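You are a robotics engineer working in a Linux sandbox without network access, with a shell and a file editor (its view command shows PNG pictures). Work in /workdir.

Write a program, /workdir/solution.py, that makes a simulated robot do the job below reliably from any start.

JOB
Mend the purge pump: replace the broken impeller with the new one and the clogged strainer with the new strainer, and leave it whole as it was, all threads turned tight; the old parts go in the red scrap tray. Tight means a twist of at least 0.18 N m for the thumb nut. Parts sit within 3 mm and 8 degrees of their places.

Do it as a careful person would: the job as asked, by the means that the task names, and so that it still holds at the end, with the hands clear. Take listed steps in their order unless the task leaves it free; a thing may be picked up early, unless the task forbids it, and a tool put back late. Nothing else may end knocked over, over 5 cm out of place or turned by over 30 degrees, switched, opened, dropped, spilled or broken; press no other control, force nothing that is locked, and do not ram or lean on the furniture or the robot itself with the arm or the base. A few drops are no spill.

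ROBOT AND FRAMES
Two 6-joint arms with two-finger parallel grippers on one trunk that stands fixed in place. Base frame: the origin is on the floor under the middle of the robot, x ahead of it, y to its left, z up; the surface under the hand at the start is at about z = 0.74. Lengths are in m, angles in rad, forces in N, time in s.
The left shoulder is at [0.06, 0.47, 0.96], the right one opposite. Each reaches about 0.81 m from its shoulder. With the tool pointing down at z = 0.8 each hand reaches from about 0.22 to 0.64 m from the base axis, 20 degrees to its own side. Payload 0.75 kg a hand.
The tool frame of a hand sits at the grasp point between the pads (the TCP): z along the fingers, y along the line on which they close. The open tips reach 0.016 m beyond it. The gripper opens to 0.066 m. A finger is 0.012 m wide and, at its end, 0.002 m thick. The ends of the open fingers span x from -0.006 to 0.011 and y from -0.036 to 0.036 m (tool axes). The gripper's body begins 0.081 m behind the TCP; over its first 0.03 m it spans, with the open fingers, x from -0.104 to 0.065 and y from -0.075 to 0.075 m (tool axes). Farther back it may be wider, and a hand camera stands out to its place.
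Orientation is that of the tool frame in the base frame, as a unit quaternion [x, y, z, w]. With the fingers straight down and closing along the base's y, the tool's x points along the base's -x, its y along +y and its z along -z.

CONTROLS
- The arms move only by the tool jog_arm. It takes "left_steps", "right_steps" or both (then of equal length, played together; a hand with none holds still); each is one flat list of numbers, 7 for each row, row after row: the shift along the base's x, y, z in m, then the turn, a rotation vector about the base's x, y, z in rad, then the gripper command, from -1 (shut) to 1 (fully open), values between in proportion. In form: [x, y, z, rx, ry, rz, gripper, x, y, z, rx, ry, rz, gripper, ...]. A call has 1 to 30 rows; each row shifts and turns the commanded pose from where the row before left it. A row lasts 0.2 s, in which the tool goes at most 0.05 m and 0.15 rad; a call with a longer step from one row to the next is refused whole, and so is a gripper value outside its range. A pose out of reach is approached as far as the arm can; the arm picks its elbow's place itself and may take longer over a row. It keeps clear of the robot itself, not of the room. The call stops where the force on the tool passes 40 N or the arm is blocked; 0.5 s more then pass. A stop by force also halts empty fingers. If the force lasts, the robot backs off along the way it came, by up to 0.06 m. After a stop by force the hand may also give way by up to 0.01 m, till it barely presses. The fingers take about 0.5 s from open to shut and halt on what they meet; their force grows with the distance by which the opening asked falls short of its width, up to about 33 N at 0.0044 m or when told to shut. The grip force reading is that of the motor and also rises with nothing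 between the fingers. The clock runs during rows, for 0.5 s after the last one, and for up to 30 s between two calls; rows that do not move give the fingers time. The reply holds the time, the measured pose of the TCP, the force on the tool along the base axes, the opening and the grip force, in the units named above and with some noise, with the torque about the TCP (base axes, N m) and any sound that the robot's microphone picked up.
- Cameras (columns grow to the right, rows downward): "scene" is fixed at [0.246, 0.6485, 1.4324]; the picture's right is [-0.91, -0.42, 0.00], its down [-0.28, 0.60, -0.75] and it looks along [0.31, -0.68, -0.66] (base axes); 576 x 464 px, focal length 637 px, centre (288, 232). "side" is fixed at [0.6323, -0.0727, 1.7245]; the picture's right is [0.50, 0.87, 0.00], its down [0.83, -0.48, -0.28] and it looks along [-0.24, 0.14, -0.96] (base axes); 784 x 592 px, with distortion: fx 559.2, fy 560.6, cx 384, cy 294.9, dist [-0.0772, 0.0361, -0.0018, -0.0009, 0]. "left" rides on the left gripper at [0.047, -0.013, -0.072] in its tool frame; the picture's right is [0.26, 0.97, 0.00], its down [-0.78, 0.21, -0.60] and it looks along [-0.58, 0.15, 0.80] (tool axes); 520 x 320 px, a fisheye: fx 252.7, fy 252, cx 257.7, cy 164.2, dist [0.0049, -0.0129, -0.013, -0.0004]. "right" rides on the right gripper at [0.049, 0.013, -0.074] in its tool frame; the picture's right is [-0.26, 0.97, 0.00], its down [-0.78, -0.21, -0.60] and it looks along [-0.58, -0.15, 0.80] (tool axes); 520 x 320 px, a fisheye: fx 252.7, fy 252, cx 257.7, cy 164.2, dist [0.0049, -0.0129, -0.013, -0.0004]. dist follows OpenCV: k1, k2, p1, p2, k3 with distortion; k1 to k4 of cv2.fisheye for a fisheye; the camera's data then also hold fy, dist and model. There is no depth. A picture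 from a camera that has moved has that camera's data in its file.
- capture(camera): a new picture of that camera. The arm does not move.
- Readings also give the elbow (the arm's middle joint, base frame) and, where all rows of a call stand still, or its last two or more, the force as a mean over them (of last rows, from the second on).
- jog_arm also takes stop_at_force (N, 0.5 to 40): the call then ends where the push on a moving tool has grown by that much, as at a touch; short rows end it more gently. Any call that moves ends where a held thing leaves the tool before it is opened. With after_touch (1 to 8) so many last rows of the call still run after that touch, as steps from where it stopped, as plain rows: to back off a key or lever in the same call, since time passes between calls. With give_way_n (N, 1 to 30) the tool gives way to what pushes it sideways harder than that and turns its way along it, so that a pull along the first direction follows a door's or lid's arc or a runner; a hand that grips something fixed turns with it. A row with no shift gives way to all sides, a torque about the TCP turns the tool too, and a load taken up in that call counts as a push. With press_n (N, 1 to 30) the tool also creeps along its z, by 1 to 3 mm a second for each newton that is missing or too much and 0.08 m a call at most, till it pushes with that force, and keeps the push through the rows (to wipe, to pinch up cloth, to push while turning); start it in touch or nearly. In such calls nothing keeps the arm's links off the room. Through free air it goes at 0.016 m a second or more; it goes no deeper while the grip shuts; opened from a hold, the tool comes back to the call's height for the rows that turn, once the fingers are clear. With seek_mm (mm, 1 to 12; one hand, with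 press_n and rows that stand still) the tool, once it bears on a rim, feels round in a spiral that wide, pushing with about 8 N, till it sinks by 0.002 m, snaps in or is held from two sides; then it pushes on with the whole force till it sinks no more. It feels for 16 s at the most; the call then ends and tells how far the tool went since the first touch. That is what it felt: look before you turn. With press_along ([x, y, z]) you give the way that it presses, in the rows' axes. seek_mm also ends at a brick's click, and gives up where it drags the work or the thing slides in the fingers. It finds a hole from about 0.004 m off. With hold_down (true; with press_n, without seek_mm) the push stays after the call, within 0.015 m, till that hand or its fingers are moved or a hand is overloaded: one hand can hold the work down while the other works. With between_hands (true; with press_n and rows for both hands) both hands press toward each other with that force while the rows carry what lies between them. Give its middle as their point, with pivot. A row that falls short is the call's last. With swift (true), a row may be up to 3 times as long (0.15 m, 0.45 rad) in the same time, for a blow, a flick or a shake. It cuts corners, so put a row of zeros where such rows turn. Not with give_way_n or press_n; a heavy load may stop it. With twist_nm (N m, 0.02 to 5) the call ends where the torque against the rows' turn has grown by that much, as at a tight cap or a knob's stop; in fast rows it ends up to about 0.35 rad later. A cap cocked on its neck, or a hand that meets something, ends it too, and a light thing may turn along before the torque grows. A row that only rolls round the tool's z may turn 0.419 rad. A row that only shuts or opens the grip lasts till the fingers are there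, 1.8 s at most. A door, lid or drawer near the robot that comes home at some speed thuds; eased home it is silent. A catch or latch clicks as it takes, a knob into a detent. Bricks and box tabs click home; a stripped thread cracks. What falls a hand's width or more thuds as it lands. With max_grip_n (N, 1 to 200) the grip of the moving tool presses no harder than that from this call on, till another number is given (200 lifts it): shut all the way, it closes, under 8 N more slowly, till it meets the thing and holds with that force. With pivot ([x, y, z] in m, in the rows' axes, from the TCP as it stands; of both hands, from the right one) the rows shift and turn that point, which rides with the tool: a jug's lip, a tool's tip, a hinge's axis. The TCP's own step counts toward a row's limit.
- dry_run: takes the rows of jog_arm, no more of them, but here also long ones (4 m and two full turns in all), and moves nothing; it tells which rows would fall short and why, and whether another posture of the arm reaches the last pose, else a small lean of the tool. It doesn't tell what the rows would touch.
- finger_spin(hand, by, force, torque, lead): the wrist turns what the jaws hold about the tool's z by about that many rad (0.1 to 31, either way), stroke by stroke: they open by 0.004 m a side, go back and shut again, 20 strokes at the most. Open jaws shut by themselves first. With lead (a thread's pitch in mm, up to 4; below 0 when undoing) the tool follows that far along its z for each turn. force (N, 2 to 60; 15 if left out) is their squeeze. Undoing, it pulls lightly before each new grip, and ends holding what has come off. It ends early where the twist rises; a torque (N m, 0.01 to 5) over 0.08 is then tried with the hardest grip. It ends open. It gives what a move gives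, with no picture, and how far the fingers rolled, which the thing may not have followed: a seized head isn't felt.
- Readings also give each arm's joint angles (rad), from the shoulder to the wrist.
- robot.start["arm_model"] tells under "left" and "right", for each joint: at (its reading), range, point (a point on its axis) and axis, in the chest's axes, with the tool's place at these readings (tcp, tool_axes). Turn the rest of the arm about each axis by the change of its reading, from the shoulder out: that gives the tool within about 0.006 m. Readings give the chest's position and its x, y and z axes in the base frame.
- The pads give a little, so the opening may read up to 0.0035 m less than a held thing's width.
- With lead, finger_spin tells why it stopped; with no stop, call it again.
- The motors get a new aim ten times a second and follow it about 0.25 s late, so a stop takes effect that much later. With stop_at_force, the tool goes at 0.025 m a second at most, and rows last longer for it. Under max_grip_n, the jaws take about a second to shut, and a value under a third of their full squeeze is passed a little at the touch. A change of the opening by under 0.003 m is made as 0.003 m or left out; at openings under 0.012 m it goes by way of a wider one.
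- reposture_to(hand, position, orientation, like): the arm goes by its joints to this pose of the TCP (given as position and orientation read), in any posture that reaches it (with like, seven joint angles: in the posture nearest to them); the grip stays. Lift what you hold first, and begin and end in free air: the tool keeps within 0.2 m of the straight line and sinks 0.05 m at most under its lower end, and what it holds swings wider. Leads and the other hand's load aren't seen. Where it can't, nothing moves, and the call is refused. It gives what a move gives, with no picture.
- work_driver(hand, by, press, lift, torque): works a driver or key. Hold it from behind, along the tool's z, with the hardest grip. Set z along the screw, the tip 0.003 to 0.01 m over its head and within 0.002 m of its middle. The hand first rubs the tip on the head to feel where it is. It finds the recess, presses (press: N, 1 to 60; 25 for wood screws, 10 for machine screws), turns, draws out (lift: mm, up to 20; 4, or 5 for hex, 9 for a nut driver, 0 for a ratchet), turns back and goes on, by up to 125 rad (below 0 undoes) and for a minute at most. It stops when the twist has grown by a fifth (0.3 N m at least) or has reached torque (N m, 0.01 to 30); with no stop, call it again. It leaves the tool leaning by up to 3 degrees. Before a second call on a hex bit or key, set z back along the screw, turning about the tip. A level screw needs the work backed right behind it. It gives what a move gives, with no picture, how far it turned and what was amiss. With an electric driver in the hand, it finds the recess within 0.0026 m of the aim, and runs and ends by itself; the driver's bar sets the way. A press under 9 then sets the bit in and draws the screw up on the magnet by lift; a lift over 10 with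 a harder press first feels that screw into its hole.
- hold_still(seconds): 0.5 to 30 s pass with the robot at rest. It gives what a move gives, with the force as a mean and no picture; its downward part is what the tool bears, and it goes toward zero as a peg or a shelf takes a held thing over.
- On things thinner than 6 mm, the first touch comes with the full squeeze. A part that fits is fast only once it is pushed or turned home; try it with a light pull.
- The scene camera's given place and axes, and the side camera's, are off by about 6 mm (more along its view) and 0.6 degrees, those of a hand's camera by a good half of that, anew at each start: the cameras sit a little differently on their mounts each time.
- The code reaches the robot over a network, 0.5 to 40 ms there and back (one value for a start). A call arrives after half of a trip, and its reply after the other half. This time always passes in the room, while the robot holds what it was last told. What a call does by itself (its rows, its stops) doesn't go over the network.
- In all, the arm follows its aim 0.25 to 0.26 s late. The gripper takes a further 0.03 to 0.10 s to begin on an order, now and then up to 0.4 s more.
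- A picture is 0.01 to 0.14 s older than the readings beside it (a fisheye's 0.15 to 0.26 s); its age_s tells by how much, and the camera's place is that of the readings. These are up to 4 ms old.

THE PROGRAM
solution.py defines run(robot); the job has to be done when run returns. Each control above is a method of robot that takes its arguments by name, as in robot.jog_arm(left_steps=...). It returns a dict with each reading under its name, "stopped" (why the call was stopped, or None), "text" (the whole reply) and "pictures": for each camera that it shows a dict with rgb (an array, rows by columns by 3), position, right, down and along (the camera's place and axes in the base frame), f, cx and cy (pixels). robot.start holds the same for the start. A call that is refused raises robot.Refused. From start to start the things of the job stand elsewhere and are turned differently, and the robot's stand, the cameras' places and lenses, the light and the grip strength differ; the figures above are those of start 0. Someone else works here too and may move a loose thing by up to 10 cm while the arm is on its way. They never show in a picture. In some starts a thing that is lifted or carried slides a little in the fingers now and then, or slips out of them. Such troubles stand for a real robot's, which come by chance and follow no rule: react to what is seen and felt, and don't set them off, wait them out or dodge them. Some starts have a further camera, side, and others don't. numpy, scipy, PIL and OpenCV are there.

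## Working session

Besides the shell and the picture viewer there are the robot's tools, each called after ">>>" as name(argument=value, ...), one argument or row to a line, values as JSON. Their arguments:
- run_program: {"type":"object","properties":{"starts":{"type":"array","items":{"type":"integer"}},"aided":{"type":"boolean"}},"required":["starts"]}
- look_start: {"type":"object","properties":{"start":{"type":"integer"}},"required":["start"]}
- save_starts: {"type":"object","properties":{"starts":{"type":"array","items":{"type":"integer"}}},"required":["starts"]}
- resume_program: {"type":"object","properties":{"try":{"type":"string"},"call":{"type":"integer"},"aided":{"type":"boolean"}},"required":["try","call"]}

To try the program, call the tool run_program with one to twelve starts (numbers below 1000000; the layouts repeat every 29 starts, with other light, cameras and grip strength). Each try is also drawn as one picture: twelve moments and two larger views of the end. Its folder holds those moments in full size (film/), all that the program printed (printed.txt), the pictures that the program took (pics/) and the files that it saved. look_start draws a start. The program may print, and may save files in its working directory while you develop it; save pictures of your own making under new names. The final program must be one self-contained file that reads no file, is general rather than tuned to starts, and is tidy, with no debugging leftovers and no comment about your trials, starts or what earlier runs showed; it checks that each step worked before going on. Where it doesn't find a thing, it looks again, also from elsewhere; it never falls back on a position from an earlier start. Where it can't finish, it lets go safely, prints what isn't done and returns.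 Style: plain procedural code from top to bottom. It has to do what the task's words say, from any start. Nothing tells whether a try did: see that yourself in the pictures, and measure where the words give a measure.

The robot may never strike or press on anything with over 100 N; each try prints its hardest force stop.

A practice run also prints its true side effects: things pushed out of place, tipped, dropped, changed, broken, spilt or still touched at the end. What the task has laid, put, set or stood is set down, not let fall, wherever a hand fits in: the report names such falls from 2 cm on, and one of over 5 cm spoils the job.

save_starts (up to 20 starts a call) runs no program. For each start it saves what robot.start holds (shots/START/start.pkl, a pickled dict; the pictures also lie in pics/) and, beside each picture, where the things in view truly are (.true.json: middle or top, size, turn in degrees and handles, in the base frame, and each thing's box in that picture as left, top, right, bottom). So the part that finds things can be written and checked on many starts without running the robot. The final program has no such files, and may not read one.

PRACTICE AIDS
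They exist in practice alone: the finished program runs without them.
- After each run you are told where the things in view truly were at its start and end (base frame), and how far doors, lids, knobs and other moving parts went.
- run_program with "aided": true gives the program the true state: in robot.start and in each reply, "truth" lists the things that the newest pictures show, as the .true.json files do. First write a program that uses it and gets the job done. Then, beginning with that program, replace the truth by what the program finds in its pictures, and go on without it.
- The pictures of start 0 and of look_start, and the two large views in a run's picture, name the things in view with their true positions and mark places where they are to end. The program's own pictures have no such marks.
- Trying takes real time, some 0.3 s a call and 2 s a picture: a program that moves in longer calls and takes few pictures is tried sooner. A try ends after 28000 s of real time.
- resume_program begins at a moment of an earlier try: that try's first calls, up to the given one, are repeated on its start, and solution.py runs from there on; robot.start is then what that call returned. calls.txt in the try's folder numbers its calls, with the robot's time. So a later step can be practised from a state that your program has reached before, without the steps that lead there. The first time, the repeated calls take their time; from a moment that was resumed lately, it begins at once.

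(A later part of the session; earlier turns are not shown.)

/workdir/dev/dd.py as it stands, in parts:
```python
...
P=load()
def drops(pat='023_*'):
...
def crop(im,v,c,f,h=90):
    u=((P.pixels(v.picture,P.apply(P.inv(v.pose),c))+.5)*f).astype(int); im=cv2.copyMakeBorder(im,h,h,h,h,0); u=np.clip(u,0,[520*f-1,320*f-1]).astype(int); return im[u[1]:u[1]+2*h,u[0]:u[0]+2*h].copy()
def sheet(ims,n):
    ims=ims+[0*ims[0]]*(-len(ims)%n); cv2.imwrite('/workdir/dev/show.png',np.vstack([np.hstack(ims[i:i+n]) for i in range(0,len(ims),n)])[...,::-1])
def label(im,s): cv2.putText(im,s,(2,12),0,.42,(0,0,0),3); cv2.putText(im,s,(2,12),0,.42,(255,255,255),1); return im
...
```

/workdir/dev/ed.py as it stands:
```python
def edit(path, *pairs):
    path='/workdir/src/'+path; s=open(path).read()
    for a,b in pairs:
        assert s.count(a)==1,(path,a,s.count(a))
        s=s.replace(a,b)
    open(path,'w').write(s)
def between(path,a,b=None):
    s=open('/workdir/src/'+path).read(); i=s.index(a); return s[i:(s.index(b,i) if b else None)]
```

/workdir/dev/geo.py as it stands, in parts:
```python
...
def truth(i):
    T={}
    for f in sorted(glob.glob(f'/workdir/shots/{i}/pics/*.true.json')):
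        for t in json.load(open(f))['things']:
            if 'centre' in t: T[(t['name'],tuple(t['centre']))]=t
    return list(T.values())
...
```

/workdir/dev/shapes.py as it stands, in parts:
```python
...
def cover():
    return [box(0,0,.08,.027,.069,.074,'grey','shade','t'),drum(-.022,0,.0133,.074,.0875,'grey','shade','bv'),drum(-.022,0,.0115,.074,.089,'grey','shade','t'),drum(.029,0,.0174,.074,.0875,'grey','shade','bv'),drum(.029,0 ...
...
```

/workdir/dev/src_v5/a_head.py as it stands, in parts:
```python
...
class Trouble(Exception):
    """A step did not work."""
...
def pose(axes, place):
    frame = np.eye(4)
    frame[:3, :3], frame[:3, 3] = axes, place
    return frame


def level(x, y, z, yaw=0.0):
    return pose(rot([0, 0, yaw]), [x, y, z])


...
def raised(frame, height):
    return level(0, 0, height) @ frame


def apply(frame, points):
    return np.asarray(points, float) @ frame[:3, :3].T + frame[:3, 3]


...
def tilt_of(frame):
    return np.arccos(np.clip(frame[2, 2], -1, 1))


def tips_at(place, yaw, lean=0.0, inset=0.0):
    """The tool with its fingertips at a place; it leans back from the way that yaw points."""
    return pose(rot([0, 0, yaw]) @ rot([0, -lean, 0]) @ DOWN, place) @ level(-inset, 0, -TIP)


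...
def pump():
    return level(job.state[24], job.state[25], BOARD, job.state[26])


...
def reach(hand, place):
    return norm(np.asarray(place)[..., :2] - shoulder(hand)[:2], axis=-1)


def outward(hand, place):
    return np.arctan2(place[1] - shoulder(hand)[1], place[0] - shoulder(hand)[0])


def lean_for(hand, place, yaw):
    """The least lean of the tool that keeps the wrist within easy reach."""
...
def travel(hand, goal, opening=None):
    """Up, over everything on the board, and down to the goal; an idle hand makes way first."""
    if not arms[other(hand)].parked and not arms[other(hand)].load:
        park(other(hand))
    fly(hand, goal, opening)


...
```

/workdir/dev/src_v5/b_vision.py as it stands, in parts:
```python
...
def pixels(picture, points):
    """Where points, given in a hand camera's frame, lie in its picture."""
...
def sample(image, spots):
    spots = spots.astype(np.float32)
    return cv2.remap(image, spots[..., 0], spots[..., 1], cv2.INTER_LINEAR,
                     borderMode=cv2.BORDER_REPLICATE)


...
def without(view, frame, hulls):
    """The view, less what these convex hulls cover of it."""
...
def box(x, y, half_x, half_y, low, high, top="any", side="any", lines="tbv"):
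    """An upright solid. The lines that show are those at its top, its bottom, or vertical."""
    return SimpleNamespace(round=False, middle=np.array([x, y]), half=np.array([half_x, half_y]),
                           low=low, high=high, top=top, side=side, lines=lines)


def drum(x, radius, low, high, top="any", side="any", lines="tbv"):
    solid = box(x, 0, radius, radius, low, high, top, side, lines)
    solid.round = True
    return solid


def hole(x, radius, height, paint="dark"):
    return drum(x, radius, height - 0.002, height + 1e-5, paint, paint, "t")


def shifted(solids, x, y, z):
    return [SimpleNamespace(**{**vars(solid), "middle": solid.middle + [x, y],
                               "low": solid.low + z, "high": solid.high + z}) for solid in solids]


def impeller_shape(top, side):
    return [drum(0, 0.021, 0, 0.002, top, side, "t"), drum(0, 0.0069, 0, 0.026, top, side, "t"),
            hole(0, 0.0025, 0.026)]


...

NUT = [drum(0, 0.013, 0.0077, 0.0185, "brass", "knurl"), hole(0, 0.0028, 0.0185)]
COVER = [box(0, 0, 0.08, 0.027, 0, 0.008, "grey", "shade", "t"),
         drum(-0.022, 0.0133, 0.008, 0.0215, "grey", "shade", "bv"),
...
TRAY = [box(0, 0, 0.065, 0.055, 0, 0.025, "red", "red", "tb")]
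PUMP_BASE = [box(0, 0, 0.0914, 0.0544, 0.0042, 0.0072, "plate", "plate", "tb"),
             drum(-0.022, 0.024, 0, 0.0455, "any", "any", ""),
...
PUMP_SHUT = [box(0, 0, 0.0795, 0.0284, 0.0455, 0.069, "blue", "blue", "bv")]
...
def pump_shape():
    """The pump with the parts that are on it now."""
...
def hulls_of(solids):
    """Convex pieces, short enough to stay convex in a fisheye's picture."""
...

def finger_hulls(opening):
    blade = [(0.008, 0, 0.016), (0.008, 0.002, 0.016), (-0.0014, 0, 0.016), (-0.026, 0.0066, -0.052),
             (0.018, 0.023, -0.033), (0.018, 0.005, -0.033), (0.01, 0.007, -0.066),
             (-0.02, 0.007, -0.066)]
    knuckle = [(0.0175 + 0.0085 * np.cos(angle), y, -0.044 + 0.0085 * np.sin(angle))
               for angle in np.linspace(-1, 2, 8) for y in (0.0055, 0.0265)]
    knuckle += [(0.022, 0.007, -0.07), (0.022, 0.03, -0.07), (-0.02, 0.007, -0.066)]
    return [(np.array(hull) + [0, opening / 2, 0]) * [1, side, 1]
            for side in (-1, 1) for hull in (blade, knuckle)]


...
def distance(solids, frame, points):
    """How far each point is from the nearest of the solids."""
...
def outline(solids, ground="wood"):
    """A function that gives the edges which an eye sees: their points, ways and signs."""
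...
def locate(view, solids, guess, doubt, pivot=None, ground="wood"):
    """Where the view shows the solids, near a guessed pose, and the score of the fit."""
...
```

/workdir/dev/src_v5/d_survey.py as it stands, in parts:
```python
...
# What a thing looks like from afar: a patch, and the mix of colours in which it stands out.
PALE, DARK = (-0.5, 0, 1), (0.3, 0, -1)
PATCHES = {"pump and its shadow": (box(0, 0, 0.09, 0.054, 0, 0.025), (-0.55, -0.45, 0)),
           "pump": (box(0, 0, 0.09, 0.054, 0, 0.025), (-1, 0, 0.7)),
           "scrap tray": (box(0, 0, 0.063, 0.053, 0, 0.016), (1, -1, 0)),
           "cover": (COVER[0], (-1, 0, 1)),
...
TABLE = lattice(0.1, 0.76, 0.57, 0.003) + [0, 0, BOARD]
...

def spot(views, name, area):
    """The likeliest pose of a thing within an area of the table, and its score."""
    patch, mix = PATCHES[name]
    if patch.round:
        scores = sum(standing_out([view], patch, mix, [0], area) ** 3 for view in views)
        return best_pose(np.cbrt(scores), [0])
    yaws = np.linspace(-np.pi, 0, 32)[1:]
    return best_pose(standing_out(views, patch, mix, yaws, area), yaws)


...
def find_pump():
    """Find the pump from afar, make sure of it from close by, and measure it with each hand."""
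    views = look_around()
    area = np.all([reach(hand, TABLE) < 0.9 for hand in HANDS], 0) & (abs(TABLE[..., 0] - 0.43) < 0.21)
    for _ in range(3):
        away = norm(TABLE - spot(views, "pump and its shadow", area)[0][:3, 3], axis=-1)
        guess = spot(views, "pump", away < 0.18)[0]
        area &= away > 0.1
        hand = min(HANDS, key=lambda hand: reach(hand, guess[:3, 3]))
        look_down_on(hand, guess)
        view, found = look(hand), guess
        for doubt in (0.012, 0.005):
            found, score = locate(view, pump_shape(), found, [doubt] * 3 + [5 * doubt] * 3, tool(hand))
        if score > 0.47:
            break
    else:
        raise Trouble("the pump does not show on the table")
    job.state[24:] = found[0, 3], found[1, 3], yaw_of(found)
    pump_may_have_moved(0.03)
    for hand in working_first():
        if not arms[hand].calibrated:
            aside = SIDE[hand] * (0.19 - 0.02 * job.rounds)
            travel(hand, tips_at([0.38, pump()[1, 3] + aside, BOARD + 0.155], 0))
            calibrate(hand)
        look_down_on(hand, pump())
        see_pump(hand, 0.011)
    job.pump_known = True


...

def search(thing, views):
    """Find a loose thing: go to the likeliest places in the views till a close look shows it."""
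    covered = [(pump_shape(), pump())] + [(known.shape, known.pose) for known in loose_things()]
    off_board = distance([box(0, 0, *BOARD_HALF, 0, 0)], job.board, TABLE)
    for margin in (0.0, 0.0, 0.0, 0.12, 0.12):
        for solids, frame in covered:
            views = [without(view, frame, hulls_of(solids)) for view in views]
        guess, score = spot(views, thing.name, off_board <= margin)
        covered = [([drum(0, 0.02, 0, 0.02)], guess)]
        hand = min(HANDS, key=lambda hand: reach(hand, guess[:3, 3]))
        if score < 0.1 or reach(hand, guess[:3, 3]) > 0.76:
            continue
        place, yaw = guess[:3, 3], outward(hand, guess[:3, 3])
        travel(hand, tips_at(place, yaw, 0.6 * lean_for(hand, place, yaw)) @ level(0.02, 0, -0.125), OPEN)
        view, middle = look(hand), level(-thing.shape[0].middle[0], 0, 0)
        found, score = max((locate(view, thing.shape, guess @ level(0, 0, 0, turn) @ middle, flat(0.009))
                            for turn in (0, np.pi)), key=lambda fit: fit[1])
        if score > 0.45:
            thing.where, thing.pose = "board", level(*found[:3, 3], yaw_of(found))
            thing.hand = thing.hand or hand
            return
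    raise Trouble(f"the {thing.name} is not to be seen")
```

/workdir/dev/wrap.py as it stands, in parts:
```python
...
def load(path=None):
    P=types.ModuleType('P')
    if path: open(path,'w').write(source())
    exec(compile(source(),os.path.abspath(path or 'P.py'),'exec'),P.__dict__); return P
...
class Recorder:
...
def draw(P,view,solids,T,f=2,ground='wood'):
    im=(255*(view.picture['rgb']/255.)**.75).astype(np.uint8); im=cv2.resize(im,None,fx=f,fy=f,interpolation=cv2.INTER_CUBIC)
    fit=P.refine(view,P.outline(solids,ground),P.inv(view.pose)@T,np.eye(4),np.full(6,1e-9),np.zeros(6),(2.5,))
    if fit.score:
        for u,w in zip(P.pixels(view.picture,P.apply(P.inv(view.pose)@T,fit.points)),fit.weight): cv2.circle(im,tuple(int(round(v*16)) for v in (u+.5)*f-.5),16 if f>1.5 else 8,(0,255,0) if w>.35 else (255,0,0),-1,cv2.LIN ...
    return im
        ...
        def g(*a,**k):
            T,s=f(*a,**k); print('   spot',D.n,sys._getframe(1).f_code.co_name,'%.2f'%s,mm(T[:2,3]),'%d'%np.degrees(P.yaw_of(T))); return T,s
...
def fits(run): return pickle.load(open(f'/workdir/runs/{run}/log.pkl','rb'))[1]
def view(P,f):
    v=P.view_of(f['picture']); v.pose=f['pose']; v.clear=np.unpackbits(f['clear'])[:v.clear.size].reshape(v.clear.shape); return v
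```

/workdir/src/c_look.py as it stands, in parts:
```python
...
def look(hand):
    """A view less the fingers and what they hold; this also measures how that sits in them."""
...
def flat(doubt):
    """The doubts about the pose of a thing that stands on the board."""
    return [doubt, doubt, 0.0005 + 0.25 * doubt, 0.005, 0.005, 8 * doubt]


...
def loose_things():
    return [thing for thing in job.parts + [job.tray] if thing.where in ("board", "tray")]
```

View /workdir/dev/show.png

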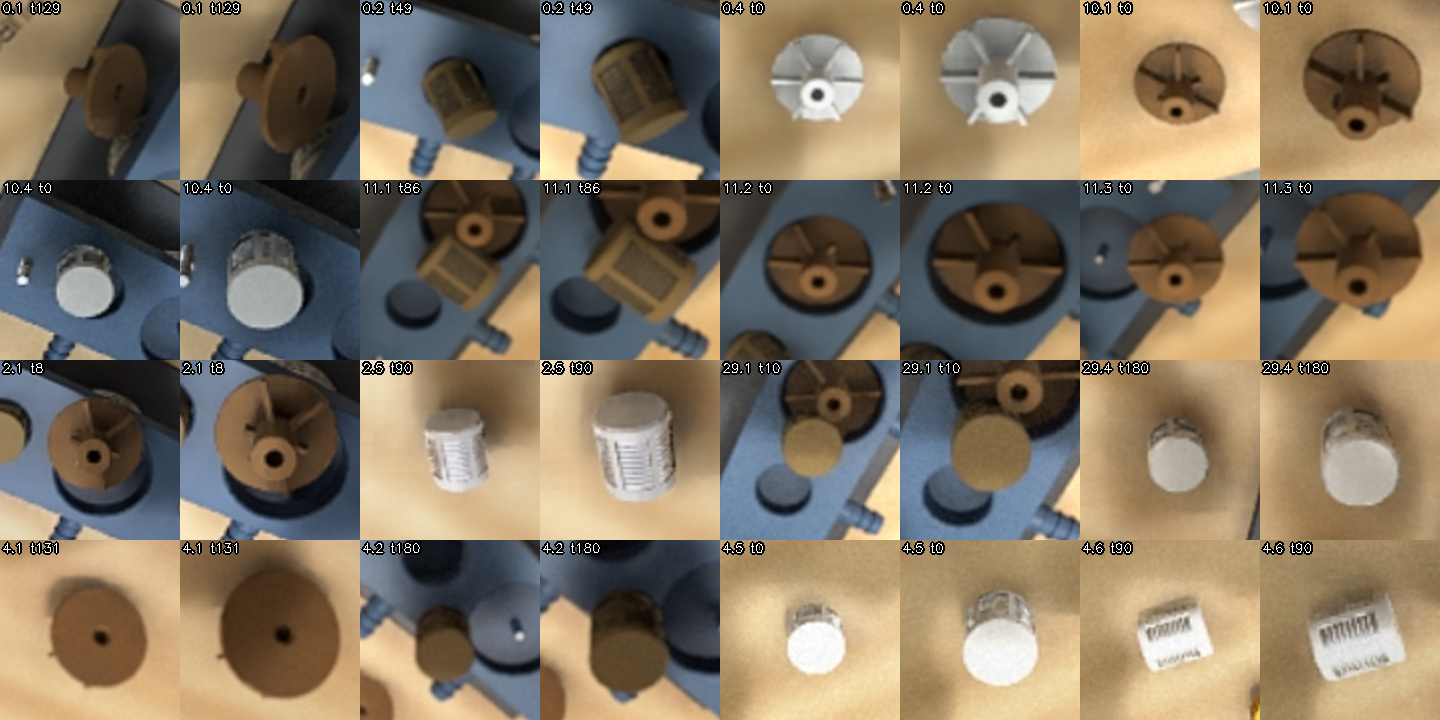

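```bash
cd /workdir; cat > /tmp/e3.py <<'EOF'
import sys; sys.path.insert(0,'/workdir/dev')
from ed import *
edit('b_vision.py',
("""def shifted(solids""","""def underside(radius, paint):
    return drum(0, radius, -1e-7 / radius, 0.001, paint, paint, "b")


def shifted(solids"""),
("""            hole(0, 0.0025, 0.026)]""","""            hole(0, 0.0025, 0.026), underside(0.0207, side), underside(0.0025, "dark")]"""),
("""NUT = [drum(0, 0.013, 0.0077, 0.0185, "brass", "knurl"), hole(0, 0.0028, 0.0185)]
""","""NUT = [drum(0, 0.013, 0.0077, 0.0185, "brass", "knurl"), hole(0, 0.0028, 0.0185),
       drum(0, 0.006, 0, 0.0077, "brass", "knurl", "bv"), underside(0.0035, "dark")]
"""),
("""PUMP_BASE = [""","""TRAY_WALLS = [box(0.063 * x, 0.053 * y, 0.002 if x else 0.065, 0.002 if y else 0.055, 0, 0.025)
              for x, y in ((-1, 0), (1, 0), (0, -1), (0, 1))]
PUMP_BASE = ["""),
("""def finger_hulls(""","""def middle_of(solids):
    return np.array([*solids[0].middle, max(solid.high for solid in solids) / 2])


def lowest(solids, frame):
    return apply(frame, np.vstack(hulls_of(solids)))[:, 2].min()


def finger_hulls("""))
edit('d_survey.py',
("""PALE, DARK = (-0.5, 0, 1), (0.3, 0, -1)
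PATCHES = {"pump and its shadow": (box(0, 0, 0.09, 0.054, 0, 0.025), (-0.55, -0.45, 0)),
           "pump": (box(0, 0, 0.09, 0.054, 0, 0.025), (-1, 0, 0.7)),
""","""PALE, DARK, WARM, NOT_RED = (-0.5, 0, 1), (0.3, 0, -1), (1, 0, -0.7), (-0.7, 0.7, 0)
PATCHES = {"pump and its shadow": (box(0, 0, 0.09, 0.054, 0, 0.025), (-0.55, -0.45, 0)),
           "pump": (box(0, 0, 0.09, 0.054, 0, 0.025), (-1, 0, 0.7)),
"""),
("""def spot(views, name, area):
    \"\"\"The likeliest pose of a thing within an area of the table, and its score.\"\"\"
    patch, mix = PATCHES[name]
""","""def spot(views, patch, mix, area):
    \"\"\"The likeliest pose of a patch within an area of the table, and its score.\"\"\"
"""),
("""spot(views, "pump and its shadow", area)""","""spot(views, *PATCHES["pump and its shadow"], area)"""),
("""spot(views, "pump", away < 0.18)""","""spot(views, *PATCHES["pump"], away < 0.18)"""),
(between('d_survey.py','def search('),'''def floors_for(thing):
    """What a thing may lie on, from the top down, with the colours in which it stands out there."""
    floors = [(box(0, 0, *BOARD_HALF, 0, 0), job.board, 0.0, PATCHES[thing.name][1]),
              (box(0, 0, *BOARD_HALF + 0.1, 0, 0), job.board, -0.009, WARM)]
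    if thing.where == "fallen":
        floors[:0] = [(PUMP_SHUT[0], pump(), 0.074 if job.cover.where == "pump" else 0.066, WARM),
                      (PUMP_BASE[0], pump(), 0.007, WARM), (TRAY[0], job.tray.pose, 0.004, NOT_RED)]
    return floors


def likely_places(thing, views):
    """Where the views show something of the thing's size and colour, the likeliest first."""
    known = [(pump_shape(), pump())] + [(loose.shape, loose.pose) for loose in loose_things()]
    places, taken = [], np.zeros(TABLE.shape[:2], bool)
    for floor, frame, height, mix in floors_for(thing):
        area, bare = (distance([floor], frame, TABLE) == 0) & ~taken, views
        taken |= area
        for solids, at in known:
            hulls = hulls_of([solid for solid in solids if solid is not floor and solid.high > height + 0.003])
            bare = [without(view, at, hulls) for view in bare]
        for _ in range(2):
            guess, score = spot(bare, *shifted(PATCHES[thing.name][:1], 0, 0, height), mix, area)
            area &= norm(TABLE - guess[:3, 3], axis=-1) > 0.025
            places.append((score, raised(guess, height)))
    if thing is job.cover:      # on the pump it has no surround to stand out from
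        places.append((0.1, raised(pump(), 0.072)))
    return [guess for score, guess in sorted(places, key=lambda place: -place[0]) if score >= 0.1]


def resting_poses(thing, place):
    """The ways in which a thing may lie with its middle over a place."""
    for tilt in thing.rests if thing.where == "fallen" else [0]:
        count = (10 if 0 < tilt < 3 else 1) if thing.shape[0].round else 2
        for turn in np.arange(count) * 2 * np.pi / count:
            frame = pose(rot([0, 0, turn]) @ rot([tilt, 0, 0]), 0) @ level(*-middle_of(thing.shape))
            yield place @ raised(frame, -lowest(thing.shape, frame))


def recognise(view, thing, place):
    """The pose near a place in which most of the thing's outline shows, and the score of the fit."""
    ground = "wood" if place[2, 3] == BOARD else "any"
    loose = 0.03 if ground == "wood" else 0.15
    doubt = [0.008, 0.008, 0.002 + 0.03 * loose, loose, loose, 0.25] if thing.where == "fallen" else flat(0.009)

    def evidence(fit):
        eye = (inv(fit[0]) @ view.pose)[:3, 3]
        return fit[1] * len(outline(thing.shape, ground)(eye)[0]) ** 0.7

    return max((locate(view, thing.shape, frame, doubt, raised(place, 0.01), ground)
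                for frame in resting_poses(thing, place)), key=evidence)


def search(thing, views):
    """Go to the likely places till a close look shows the thing; give back its pose."""
    for place in likely_places(thing, views):
        at = place[:3, 3]
        hand = min(HANDS, key=lambda hand: reach(hand, at))
        if reach(hand, at) > 0.76 or at[0] < 0.22:
            continue
        yaw = outward(hand, at)
        travel(hand, tips_at(at, yaw, 0.6 * lean_for(hand, at, yaw)) @ level(0.02, 0, -0.125), OPEN)
        found, score = recognise(look(hand), thing, place)
        if score > 0.45:
            thing.hand = thing.hand or hand
            return found
    raise Trouble(f"the {thing.name} is not to be seen")


'''))
EOF
python3 /tmp/e3.py; cat > dev/rec.py <<'EOF'
from dd import *
RESTS=dict(nut=(0,.82,np.pi/2,np.pi),strainer=(0,.8,np.pi/2),impeller=(0,.5,2.27),cover=(0,-.5,.5,-2.27,2.27,np.pi))
def prep(d):
    p=d.part; p.where='fallen'; p.rests=RESTS[p.kind]
    for q in P.job.parts:
        if q.kind=='nut': q.shape=P.NUT
        if q.kind=='impeller': q.shape=P.impeller_shape(q.shape[0].top,q.shape[0].side)
    P.job.tray.shape=P.TRAY; return p
if __name__=='__main__':
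  S=[]; sp=P.spot
  def spot(*a): g,s=sp(*a); S.append((s,g,a[1].high)); return g,s
  P.spot=spot; out={}
  for d in drops(sys.argv[1]):
    if not d.near: continue
    p=prep(d); S.clear(); t=time.time(); L=P.likely_places(p,d.far); out[sys.argv[1][:3]+d.id]=L; h0=P.PATCHES[p.name][0].high
    print('%-5s %-16s t%-3d z%d'%(d.id,d.name,d.truth['tilt'],d.c[2]*1000),' '.join('%.2f@%d%s'%(s,round((h-h0)*1000),'*%d'%(e*1000) if (e:=np.linalg.norm(g[:2,3]-d.c[:2]))<.03 else '') for s,g,h in sorted(S,key=lambda x:-x[0])[:5]),'%.0fs'%(time.time()-t))
  pickle.dump(out,open(f'/tmp/places{sys.argv[1][:3]}.pkl','wb'))
EOF
cd dev; python3 rec.py '023_*' > /tmp/a.txt & python3 rec.py '024_*'; wait; cat /tmp/a.txt
```

```text
0.1   broken impeller  t129 z771 0.20@0 0.18@7*14 0.14@0 0.08@66 0.08@66 2s
0.2   clogged strainer t49  z822 0.61@66*7 0.41@0 0.38@-9 0.37@-9 0.31@0 2s
0.3   new impeller     t0   z762 0.44@0*6 0.36@66 0.12@7 0.12@66 0.10@4 2s
0.4   new impeller     t0   z762 0.47@0*3 0.25@66 0.13@7 0.10@7 0.10@0 2s
10.1  broken impeller  t0   z762 0.83@0*2 0.14@0 0.13@66 0.12@7 0.12@66 2s
10.3  new impeller     t0   z762 0.46@0*5 0.13@7 0.12@66 0.09@66 0.08@0 2s
10.4  new strainer     t0   z829 0.47@66*5 0.36@-9 0.30@66 0.29@-9 0.26@0 2s
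11.1  clogged strainer t86  z826 0.44@0 0.35@-9 0.32@-9 0.30@66 0.29@66 2s
11.2  broken impeller  t0   z816 0.48@66*7 0.23@66 0.16@0 0.11@0 0.11@7 2s
11.3  broken impeller  t0   z828 0.32@66*3 0.23@66 0.23@0 0.20@0 0.12@7 2s
2.1   broken impeller  t8   z831 0.74@66*4 0.13@0 0.12@0 0.08@66 0.06@7 2s
2.3   new impeller     t0   z762 0.84@66 0.37@0*1 0.12@66 0.10@0 0.07@7 2s
2.4   new impeller     t0   z762 0.84@66 0.34@0*4 0.11@0 0.11@66 0.07@7 2s
2.5   new strainer     t90  z761 0.77@66 0.41@0*3 0.36@-9 0.29@-9 0.24@66 2s
29.1  clogged strainer t10  z829 0.51@0 0.38@-9 0.37@66*6 0.30@-9 0.24@66 2s
29.2  new impeller     t0   z762 0.48@0*4 0.28@66 0.14@66 0.10@4 0.10@7 2s
29.3  new impeller     t0   z762 0.46@0*3 0.26@66 0.16@66 0.13@0 0.12@4 2s
29.4  new strainer     t180 z763 0.56@66 0.51@0*3 0.37@-9 0.31@-9 0.27@66 2s
4.1   broken impeller  t131 z762 0.66@0*8 0.26@0*22 0.10@66 0.10@7 0.09@4 2s
4.2   clogged strainer t180 z829 0.40@0 0.33@-9 0.32@66*8 0.32@-9 0.32@0 2s
4.3   new impeller     t0   z762 0.39@0*3 0.14@66 0.11@7 0.09@4 0.08@0 2s
4.4   new impeller     t0   z762 0.41@0*3 0.17@66 0.10@7 0.09@4 0.09@0 2s
4.5   new strainer     t0   z763 0.50@-9 0.46@0*7 0.29@-9 0.28@66 0.27@66 2s
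4.6   new strainer     t90  z761 0.41@0*6 0.34@66 0.34@-9 0.34@-9 0.26@66 2s
0.1   left nut         t180 z758 1.20@0*8 0.43@-9 0.34@0 0.30@-9 0.16@7 2s
0.2   right nut        t0   z758 1.21@0*11 0.36@-9 0.35@0 0.34@-9 0.15@7 2s
0.3   right nut        t180 z758 1.65@0*16 0.35@-9 0.30@-9 0.27@0 0.16@7 2s
1.1   left nut         t180 z758 1.01@0*24 0.44@0 0.29@-9 0.27@-9 0.17@7 2s
1.2   right nut        t180 z758 1.24@0*14 0.38@0 0.29@-9 0.28@-9 0.19@4 2s
1.3   cover            t0   z826 0.06@0 0.06@0 0.05@4 0.04@7 0.04@7 8s
10.1  left nut         t180 z758 1.16@0*19 0.41@0 0.34@-9 0.26@-9 0.17@7 2s
10.2  right nut        t90  z762 1.02@0*2 0.37@0 0.32@-9 0.26@-9 0.18@74 2s
11.1  left nut         t0   z838 0.44@74*3 0.42@0 0.33@-9 0.29@-9 0.18@0 2s
11.2  left nut         t180 z758 1.27@0*9 0.33@-9 0.28@0 0.27@-9 0.17@7 2s
11.3  right nut        t0   z838 0.36@-9 0.33@-9 0.31@74*6 0.29@0 0.17@7 2s
11.4  right nut        t90  z762 1.28@0*4 0.37@-9 0.33@0 0.30@-9 0.17@7 2s
12.1  left nut         t180 z758 1.37@0*14 0.40@0 0.28@-9 0.27@-9 0.15@7 2s
12.2  right nut        t0   z838 0.30@74*4 0.29@-9 0.27@-9 0.26@0 0.22@0 2s
12.3  right nut        t47  z760 1.60@0*0 0.30@0 0.29@-9 0.28@-9 0.16@7 2s
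2.1   left nut         t180 z758 1.42@0*13 0.39@0 0.30@-9 0.28@-9 0.15@7 2s
2.2   right nut        t0   z838 0.58@0 0.43@0 0.36@74*4 0.33@-9 0.26@-9 2s
2.3   right nut        t90  z762 1.26@0*7 0.45@0 0.31@-9 0.25@-9 0.15@7 2s
4.1   left nut         t90  z762 1.09@0*6 0.39@-9 0.29@-9 0.21@0 0.15@7 2s
4.2   right nut        t90  z762 1.30@0*7 0.32@-9 0.29@0 0.25@-9 0.21@4 2s
5.1   left nut         t180 z758 1.31@0*12 0.28@-9 0.27@0 0.25@-9 0.17@7 2s
5.2   right nut        t90  z762 1.35@0*8 0.38@0 0.35@-9*23 0.35@-9 0.17@7 2s
5.3   cover            t130 z763 0.16@0 0.09@0 0.05@4 0.05@66 0.04@4 8s
7.1   left nut         t47  z760 1.43@0*5 0.40@0 0.26@-9 0.24@-9 0.18@7 2s
7.2   right nut        t90  z762 1.38@0*9 0.40@0 0.33@-9 0.27@-9 0.16@7 2s
7.3   cover            t180 z760 0.39@0*4 0.30@0*3 0.06@4 0.04@4 0.04@66 8s
9.1   left nut         t90  z762 0.65@0*6 0.27@-9 0.27@-9 0.17@0 0.16@74 2s
9.2   right nut        t180 z758 1.33@0*16 0.28@-9 0.28@-9 0.25@0 0.15@7 2s
9.3   cover            t0   z826 0.05@4 0.05@0 0.04@0 0.04@4 0.02@7 8s/workdir/dev/P.py:864: RuntimeWarning: invalid value encountered in divide
/workdir/dev/P.py:864: RuntimeWarning: invalid value encountered in divide
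```

```bash
cd /workdir/dev; cat > rec2.py <<'EOF'
from rec import *
import warnings; warnings.simplefilter('ignore')
tag=sys.argv[1]; PL=pickle.load(open(f'/tmp/places{tag}.pkl','rb')); ims=[]; F=[]
def colour(v,p,T):
    pts=np.vstack(P.hulls_of(p.shape[:1])); m=pts.mean(0); pts=np.array([m+(pts-m)*k for k in(.3,.55,.8)])
    u=P.pixels(v.picture,P.apply(P.inv(v.pose)@T,pts)); c=np.log((P.sample(v.rgb,u)+8)/(v.wood+8))[P.sample(v.clear,u)>0]
    r,g,b=np.median(c,0) if len(c) else (0,0,0); return 'G%.1f R-G%.2f G-B%.2f'%(g,r-g,g-b)
for d in drops(tag+'_*'):
    if not d.near: continue
    p=prep(d); v=d.near[0]; L=PL[tag+d.id]; good=[g for g in L if np.linalg.norm(g[:2,3]-d.c[:2])<.03]
    g=good[0] if good else P.level(*d.c[:2],P.BOARD+.066*(d.c[2]>.8),np.radians(d.truth['yaw']))
    T,s=P.recognise(v,p,g); e=P.apply(T,P.middle_of(p.shape))-d.c
    print('%-5s %-16s t%-3d -> %3d %.2f e %s'%(d.id,d.name,d.truth['tilt'],np.degrees(P.tilt_of(T)),s,np.round(e*1000).astype(int)),colour(v,p,T))
    ims.append(label(crop(draw(P,v,p.shape,T,2.5),v,d.c,2.5,80),d.id))
    n=0
    for g in L:
        q=P.apply(P.inv(v.pose),g[:3,3]); u=P.pixels(v.picture,q)
        if np.linalg.norm(g[:2,3]-d.c[:2])>.04 and P.sample(v.clear,u[None,None])[0,0] and np.linalg.norm(q)<.3 and n<1:
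            T,s=P.recognise(v,p,g); n+=1
            if s>.42: print('      false %.2f'%s,colour(v,p,T)); F.append(label(crop(draw(P,v,p.shape,T,2.5),v,g[:3,3],2.5,80),d.id+' F%.2f'%s))
pickle.dump((ims,F),open(f'/tmp/ims{tag}.pkl','wb'))
EOF
python3 rec2.py 023 > /tmp/a.txt & python3 rec2.py 024; wait; cat /tmp/a.txt; python3 - <<'EOF'
from dd import *
a,fa=pickle.load(open('/tmp/ims023.pkl','rb')); b,fb=pickle.load(open('/tmp/ims024.pkl','rb')); sheet(b+(fa+fb)[:16],8)
EOF
```

```text
0.1   broken impeller  t129 -> 132 0.56 e [ 1  2 -3] G-1.3 R-G0.13 G-B0.10
0.2   clogged strainer t49  ->  47 0.58 e [0 4 3] G-1.2 R-G0.01 G-B0.08
0.3   new impeller     t0   ->   0 0.79 e [-1  4 -1] G0.0 R-G-0.15 G-B-0.25
      false 0.61 G-0.1 R-G-0.05 G-B-0.14
0.4   new impeller     t0   ->   0 0.84 e [-1  4  0] G-0.1 R-G-0.14 G-B-0.25
10.1  broken impeller  t0   ->   0 0.77 e [4 2 0] G-0.7 R-G0.09 G-B0.06
10.3  new impeller     t0   ->   0 0.74 e [3 0 0] G-0.1 R-G-0.14 G-B-0.25
      false 0.91 G-1.2 R-G-0.06 G-B-0.14
10.4  new strainer     t0   ->   1 0.75 e [ 5  0 -1] G0.2 R-G-0.14 G-B-0.23
      false 0.49 G-0.4 R-G-0.37 G-B-0.48
11.1  clogged strainer t86  ->  79 0.65 e [ 4  2 -3] G-0.7 R-G-0.03 G-B-0.04
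      false 0.44 G-0.5 R-G-0.32 G-B-0.44
11.2  broken impeller  t0   ->   6 0.67 e [-2  6 16] G-0.9 R-G0.06 G-B0.00
      false 0.75 G-0.2 R-G-0.08 G-B-0.19
11.3  broken impeller  t0   ->   1 0.77 e [ 1  2 -2] G-0.8 R-G0.11 G-B0.05
2.1   broken impeller  t8   ->   8 0.81 e [-1  1 -2] G-1.3 R-G0.16 G-B0.15
2.3   new impeller     t0   ->   0 0.69 e [-1 -1  0] G0.2 R-G-0.13 G-B-0.22
2.4   new impeller     t0   ->   0 0.73 e [-1 -1  0] G0.0 R-G-0.14 G-B-0.23
2.5   new strainer     t90  ->  90 0.50 e [-1  3 -2] G-0.0 R-G-0.11 G-B-0.23
      false 0.57 G-1.3 R-G1.06 G-B-0.17
29.1  clogged strainer t10  ->   9 0.77 e [-3  2 -2] G-0.7 R-G0.11 G-B0.12
      false 0.54 G-0.1 R-G0.06 G-B0.03
29.2  new impeller     t0   ->   0 0.67 e [-3  3  0] G0.0 R-G-0.08 G-B-0.25
29.3  new impeller     t0   ->   0 0.68 e [-4  3  0] G-0.0 R-G-0.07 G-B-0.25
29.4  new strainer     t180 ->   0 0.58 e [ 1  3 -2] G0.0 R-G-0.13 G-B-0.22
      false 0.60 G-0.6 R-G-0.16 G-B-0.27
4.1   broken impeller  t131 -> 130 0.61 e [ 6  4 -1] G-0.7 R-G0.16 G-B0.19
4.2   clogged strainer t180 ->   2 0.74 e [ 7  3 -5] G-0.8 R-G0.05 G-B0.15
      false 0.47 G-0.3 R-G-0.31 G-B-0.42
4.3   new impeller     t0   ->   0 0.76 e [5 0 1] G-0.2 R-G-0.12 G-B-0.23
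      false 0.42 G-1.3 R-G-0.01 G-B-0.07
4.4   new impeller     t0   ->   0 0.78 e [3 1 0] G-0.1 R-G-0.11 G-B-0.23
4.5   new strainer     t0   ->   1 0.74 e [ 4  0 -1] G0.3 R-G-0.14 G-B-0.27
      false 0.46 G-0.6 R-G0.17 G-B0.16
4.6   new strainer     t90  ->  90 0.55 e [ 5  0 -1] G0.3 R-G-0.13 G-B-0.26
0.1   left nut         t180 -> 179 0.65 e [-1  1  0] G0.0 R-G-0.01 G-B0.19
0.2   right nut        t0   ->   0 0.60 e [3 3 1] G0.2 R-G-0.15 G-B0.31
0.3   right nut        t180 -> 179 0.67 e [3 3 1] G0.1 R-G-0.05 G-B0.49
1.1   left nut         t180 -> 179 0.62 e [-5  1  0] G-0.5 R-G0.14 G-B0.76
1.2   right nut        t180 -> 179 0.64 e [0 0 0] G-1.1 R-G0.20 G-B1.02
      false 0.51 G-0.6 R-G-0.77 G-B-0.29Traceback (most recent call last):
  File "/workdir/dev/rec2.py", line 12, in <module>
    T,s=P.recognise(v,p,g); e=P.apply(T,P.middle_of(p.shape))-d.c
        ~~~~~~~~~~~^^^^^^^
  File "/workdir/dev/P.py", line 998, in recognise
  File "/workdir/dev/P.py", line 998, in <genexpr>
  File "/workdir/dev/P.py", line 709, in locate
  File "/workdir/dev/P.py", line 689, in guesses
  File "/workdir/dev/P.py", line 374, in sample
cv2.error: OpenCV(4.12.0) /io/opencv/modules/imgproc/src/imgwarp.cpp:1703: error: (-215:Assertion failed) !_map1.empty() in function 'remap'

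Traceback (most recent call last):
  File "<stdin>", line 2, in <module>
FileNotFoundError: [Errno 2] No such file or directory: '/tmp/ims023.pkl'
```

View /workdir/dev/show.png

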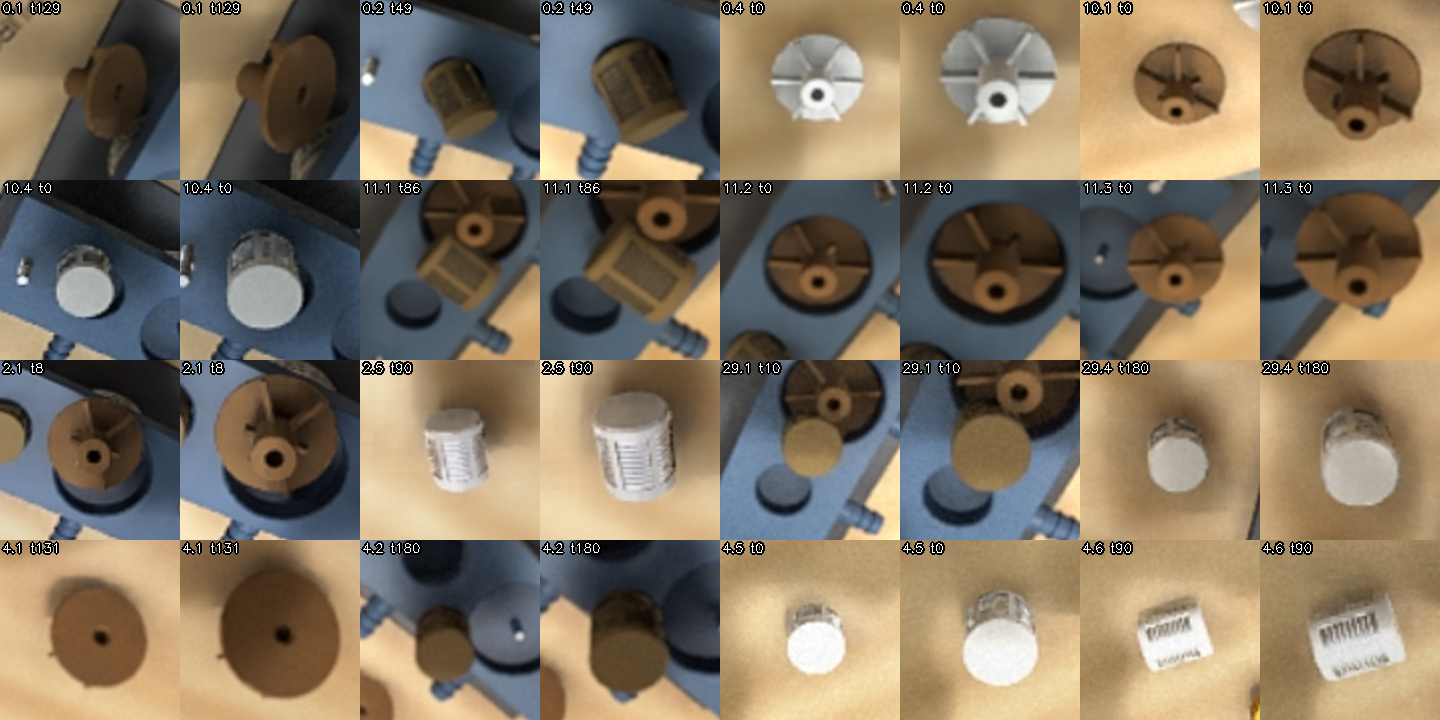

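```bash
cd /workdir/dev; cat > col.py <<'EOF'
from dd import *
import collections
def cols(v,shape,T,ks=(.3,.55,.8)):
    pts=np.vstack(P.hulls_of(shape[:1])); m=pts.mean(0); pts=np.array([m+(pts-m)*k for k in ks])
    u=P.pixels(v.picture,P.apply(P.inv(v.pose)@T,pts)); c=np.log((P.sample(v.rgb,u)+8)/(v.wood+8))[P.sample(v.clear,u)>0]
    return np.c_[c[:,1],c[:,0]-c[:,1],c[:,1]-c[:,2]]
A=collections.defaultdict(list); W=[]
for r in sorted(glob.glob('/workdir/runs/02[134]_*')+glob.glob('/workdir/runs/019_*')):
    arms=pickle.load(open(r+'/state_1.pkl','rb'))[1]; n=collections.Counter(); W+=[a.wood for a in arms.values()]
    for f in fits(r.split('/')[-1]):
        if f['score']<.5 or f['n']<25: continue
        S=f['solids']; items=[]
        if f['who'] in('see_loose','<genexpr>'): items=[(S[0].top+'%d'%(S[0].half[0]*1000),S)]
        if f['who']=='see_pump' and f['doubt'][0]>.0055: items=[('P'+s.top+'%d'%(s.half[0]*1000),[s]) for s in S[7:] if s.half[0]>.0119 and (s.top not in('grey','blue') or s.half[0]>.0799)]
        for k,s in items:
            n[k]+=1
            if n[k]>6: continue
            v=view(P,f); v.wood=arms[f['picture']['cam']].wood; c=cols(v,s,f['T'])
            if len(c)>80: A[k].append(c)
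for k in sorted(A):
    m=np.array([np.median(c,0) for c in A[k]]); print('%-10s %3d'%(k,len(m)),' | '.join(' '.join('%5.2f'%x for x in np.percentile(m[:,i],[0,5,50,95,100])) for i in range(3)))
W=np.log(np.array(W)+8); print(np.percentile(np.c_[np.exp(W[:,1]),W[:,0]-W[:,1],W[:,1]-W[:,2]],[0,50,100],axis=0).round(2))
pickle.dump(A,open('/tmp/cols.pkl','wb'))
EOF
python3 col.py
```

```text
Pbrass13   176 -1.34 -1.09 -0.36  0.24  0.38 | -0.16 -0.11  0.10  0.18  0.25 | -0.12  0.23  0.70  0.86  0.96
Pbrown12   148 -0.86 -0.74 -0.29  0.10  0.39 | -0.36 -0.19 -0.17  0.03  0.06 | -0.37 -0.32 -0.29  0.11  0.14
Pbrown21   176 -1.55 -1.28 -0.49 -0.16 -0.03 | -0.20 -0.19 -0.17  0.10  0.13 | -0.33 -0.32 -0.29  0.06  0.11
Pdeck79    106 -1.12 -1.03 -0.82 -0.63 -0.50 | -0.38 -0.36 -0.21  0.01  0.06 | -0.48 -0.47 -0.34 -0.02  0.06
Pgrey80    195 -0.61 -0.48 -0.29 -0.04  0.33 | -0.36 -0.19 -0.17 -0.15 -0.09 | -0.37 -0.31 -0.29 -0.27 -0.25
Pwell13     85 -1.46 -1.22 -0.82 -0.19  0.07 | -0.36 -0.32  0.02  0.04  0.07 | -0.48 -0.46  0.09  0.13  0.14
Pwell22     75 -1.67 -1.46 -0.92 -0.17  0.06 | -0.36 -0.33 -0.14  0.12  0.14 | -0.48 -0.46 -0.23  0.08  0.11
Pwhite12    38 -0.92 -0.80 -0.44  0.07  0.21 | -0.19 -0.19 -0.17 -0.10 -0.00 | -0.32 -0.31 -0.27 -0.19  0.20
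Pwhite21    56 -0.90 -0.76 -0.49 -0.08  0.10 | -0.32 -0.18 -0.15 -0.13 -0.11 | -0.32 -0.30 -0.26 -0.22 -0.22
brass13    129 -1.33 -1.13 -0.73 -0.17  0.24 | -0.07  0.07  0.12  0.19  0.22 |  0.55  0.68  0.75  0.90  0.99
brown21      1 -0.96 -0.96 -0.96 -0.96 -0.96 |  0.11  0.11  0.11  0.11  0.11 |  0.09  0.09  0.09  0.09  0.09
grey80      90 -0.87 -0.77 -0.39 -0.12 -0.10 | -0.19 -0.18 -0.17 -0.15 -0.10 | -0.32 -0.31 -0.29 -0.26 -0.25
red65      110 -1.21 -0.98 -0.57 -0.34 -0.23 |  0.39  0.46  0.63  0.83  0.87 | -0.32 -0.28 -0.25 -0.20 -0.19
white12    149 -0.58 -0.36  0.16  0.38  0.46 | -0.17 -0.16 -0.14 -0.07 -0.03 | -0.30 -0.29 -0.24 -0.15 -0.10
white21    146 -0.88 -0.59 -0.20  0.02  0.12 | -0.15 -0.15 -0.14 -0.11 -0.05 | -0.27 -0.26 -0.23 -0.21 -0.18
[[1.3771e+02 7.0000e-02 2.0000e-01]
 [1.8151e+02 1.5000e-01 2.8000e-01]
 [2.4021e+02 3.1000e-01 4.0000e-01]]
```

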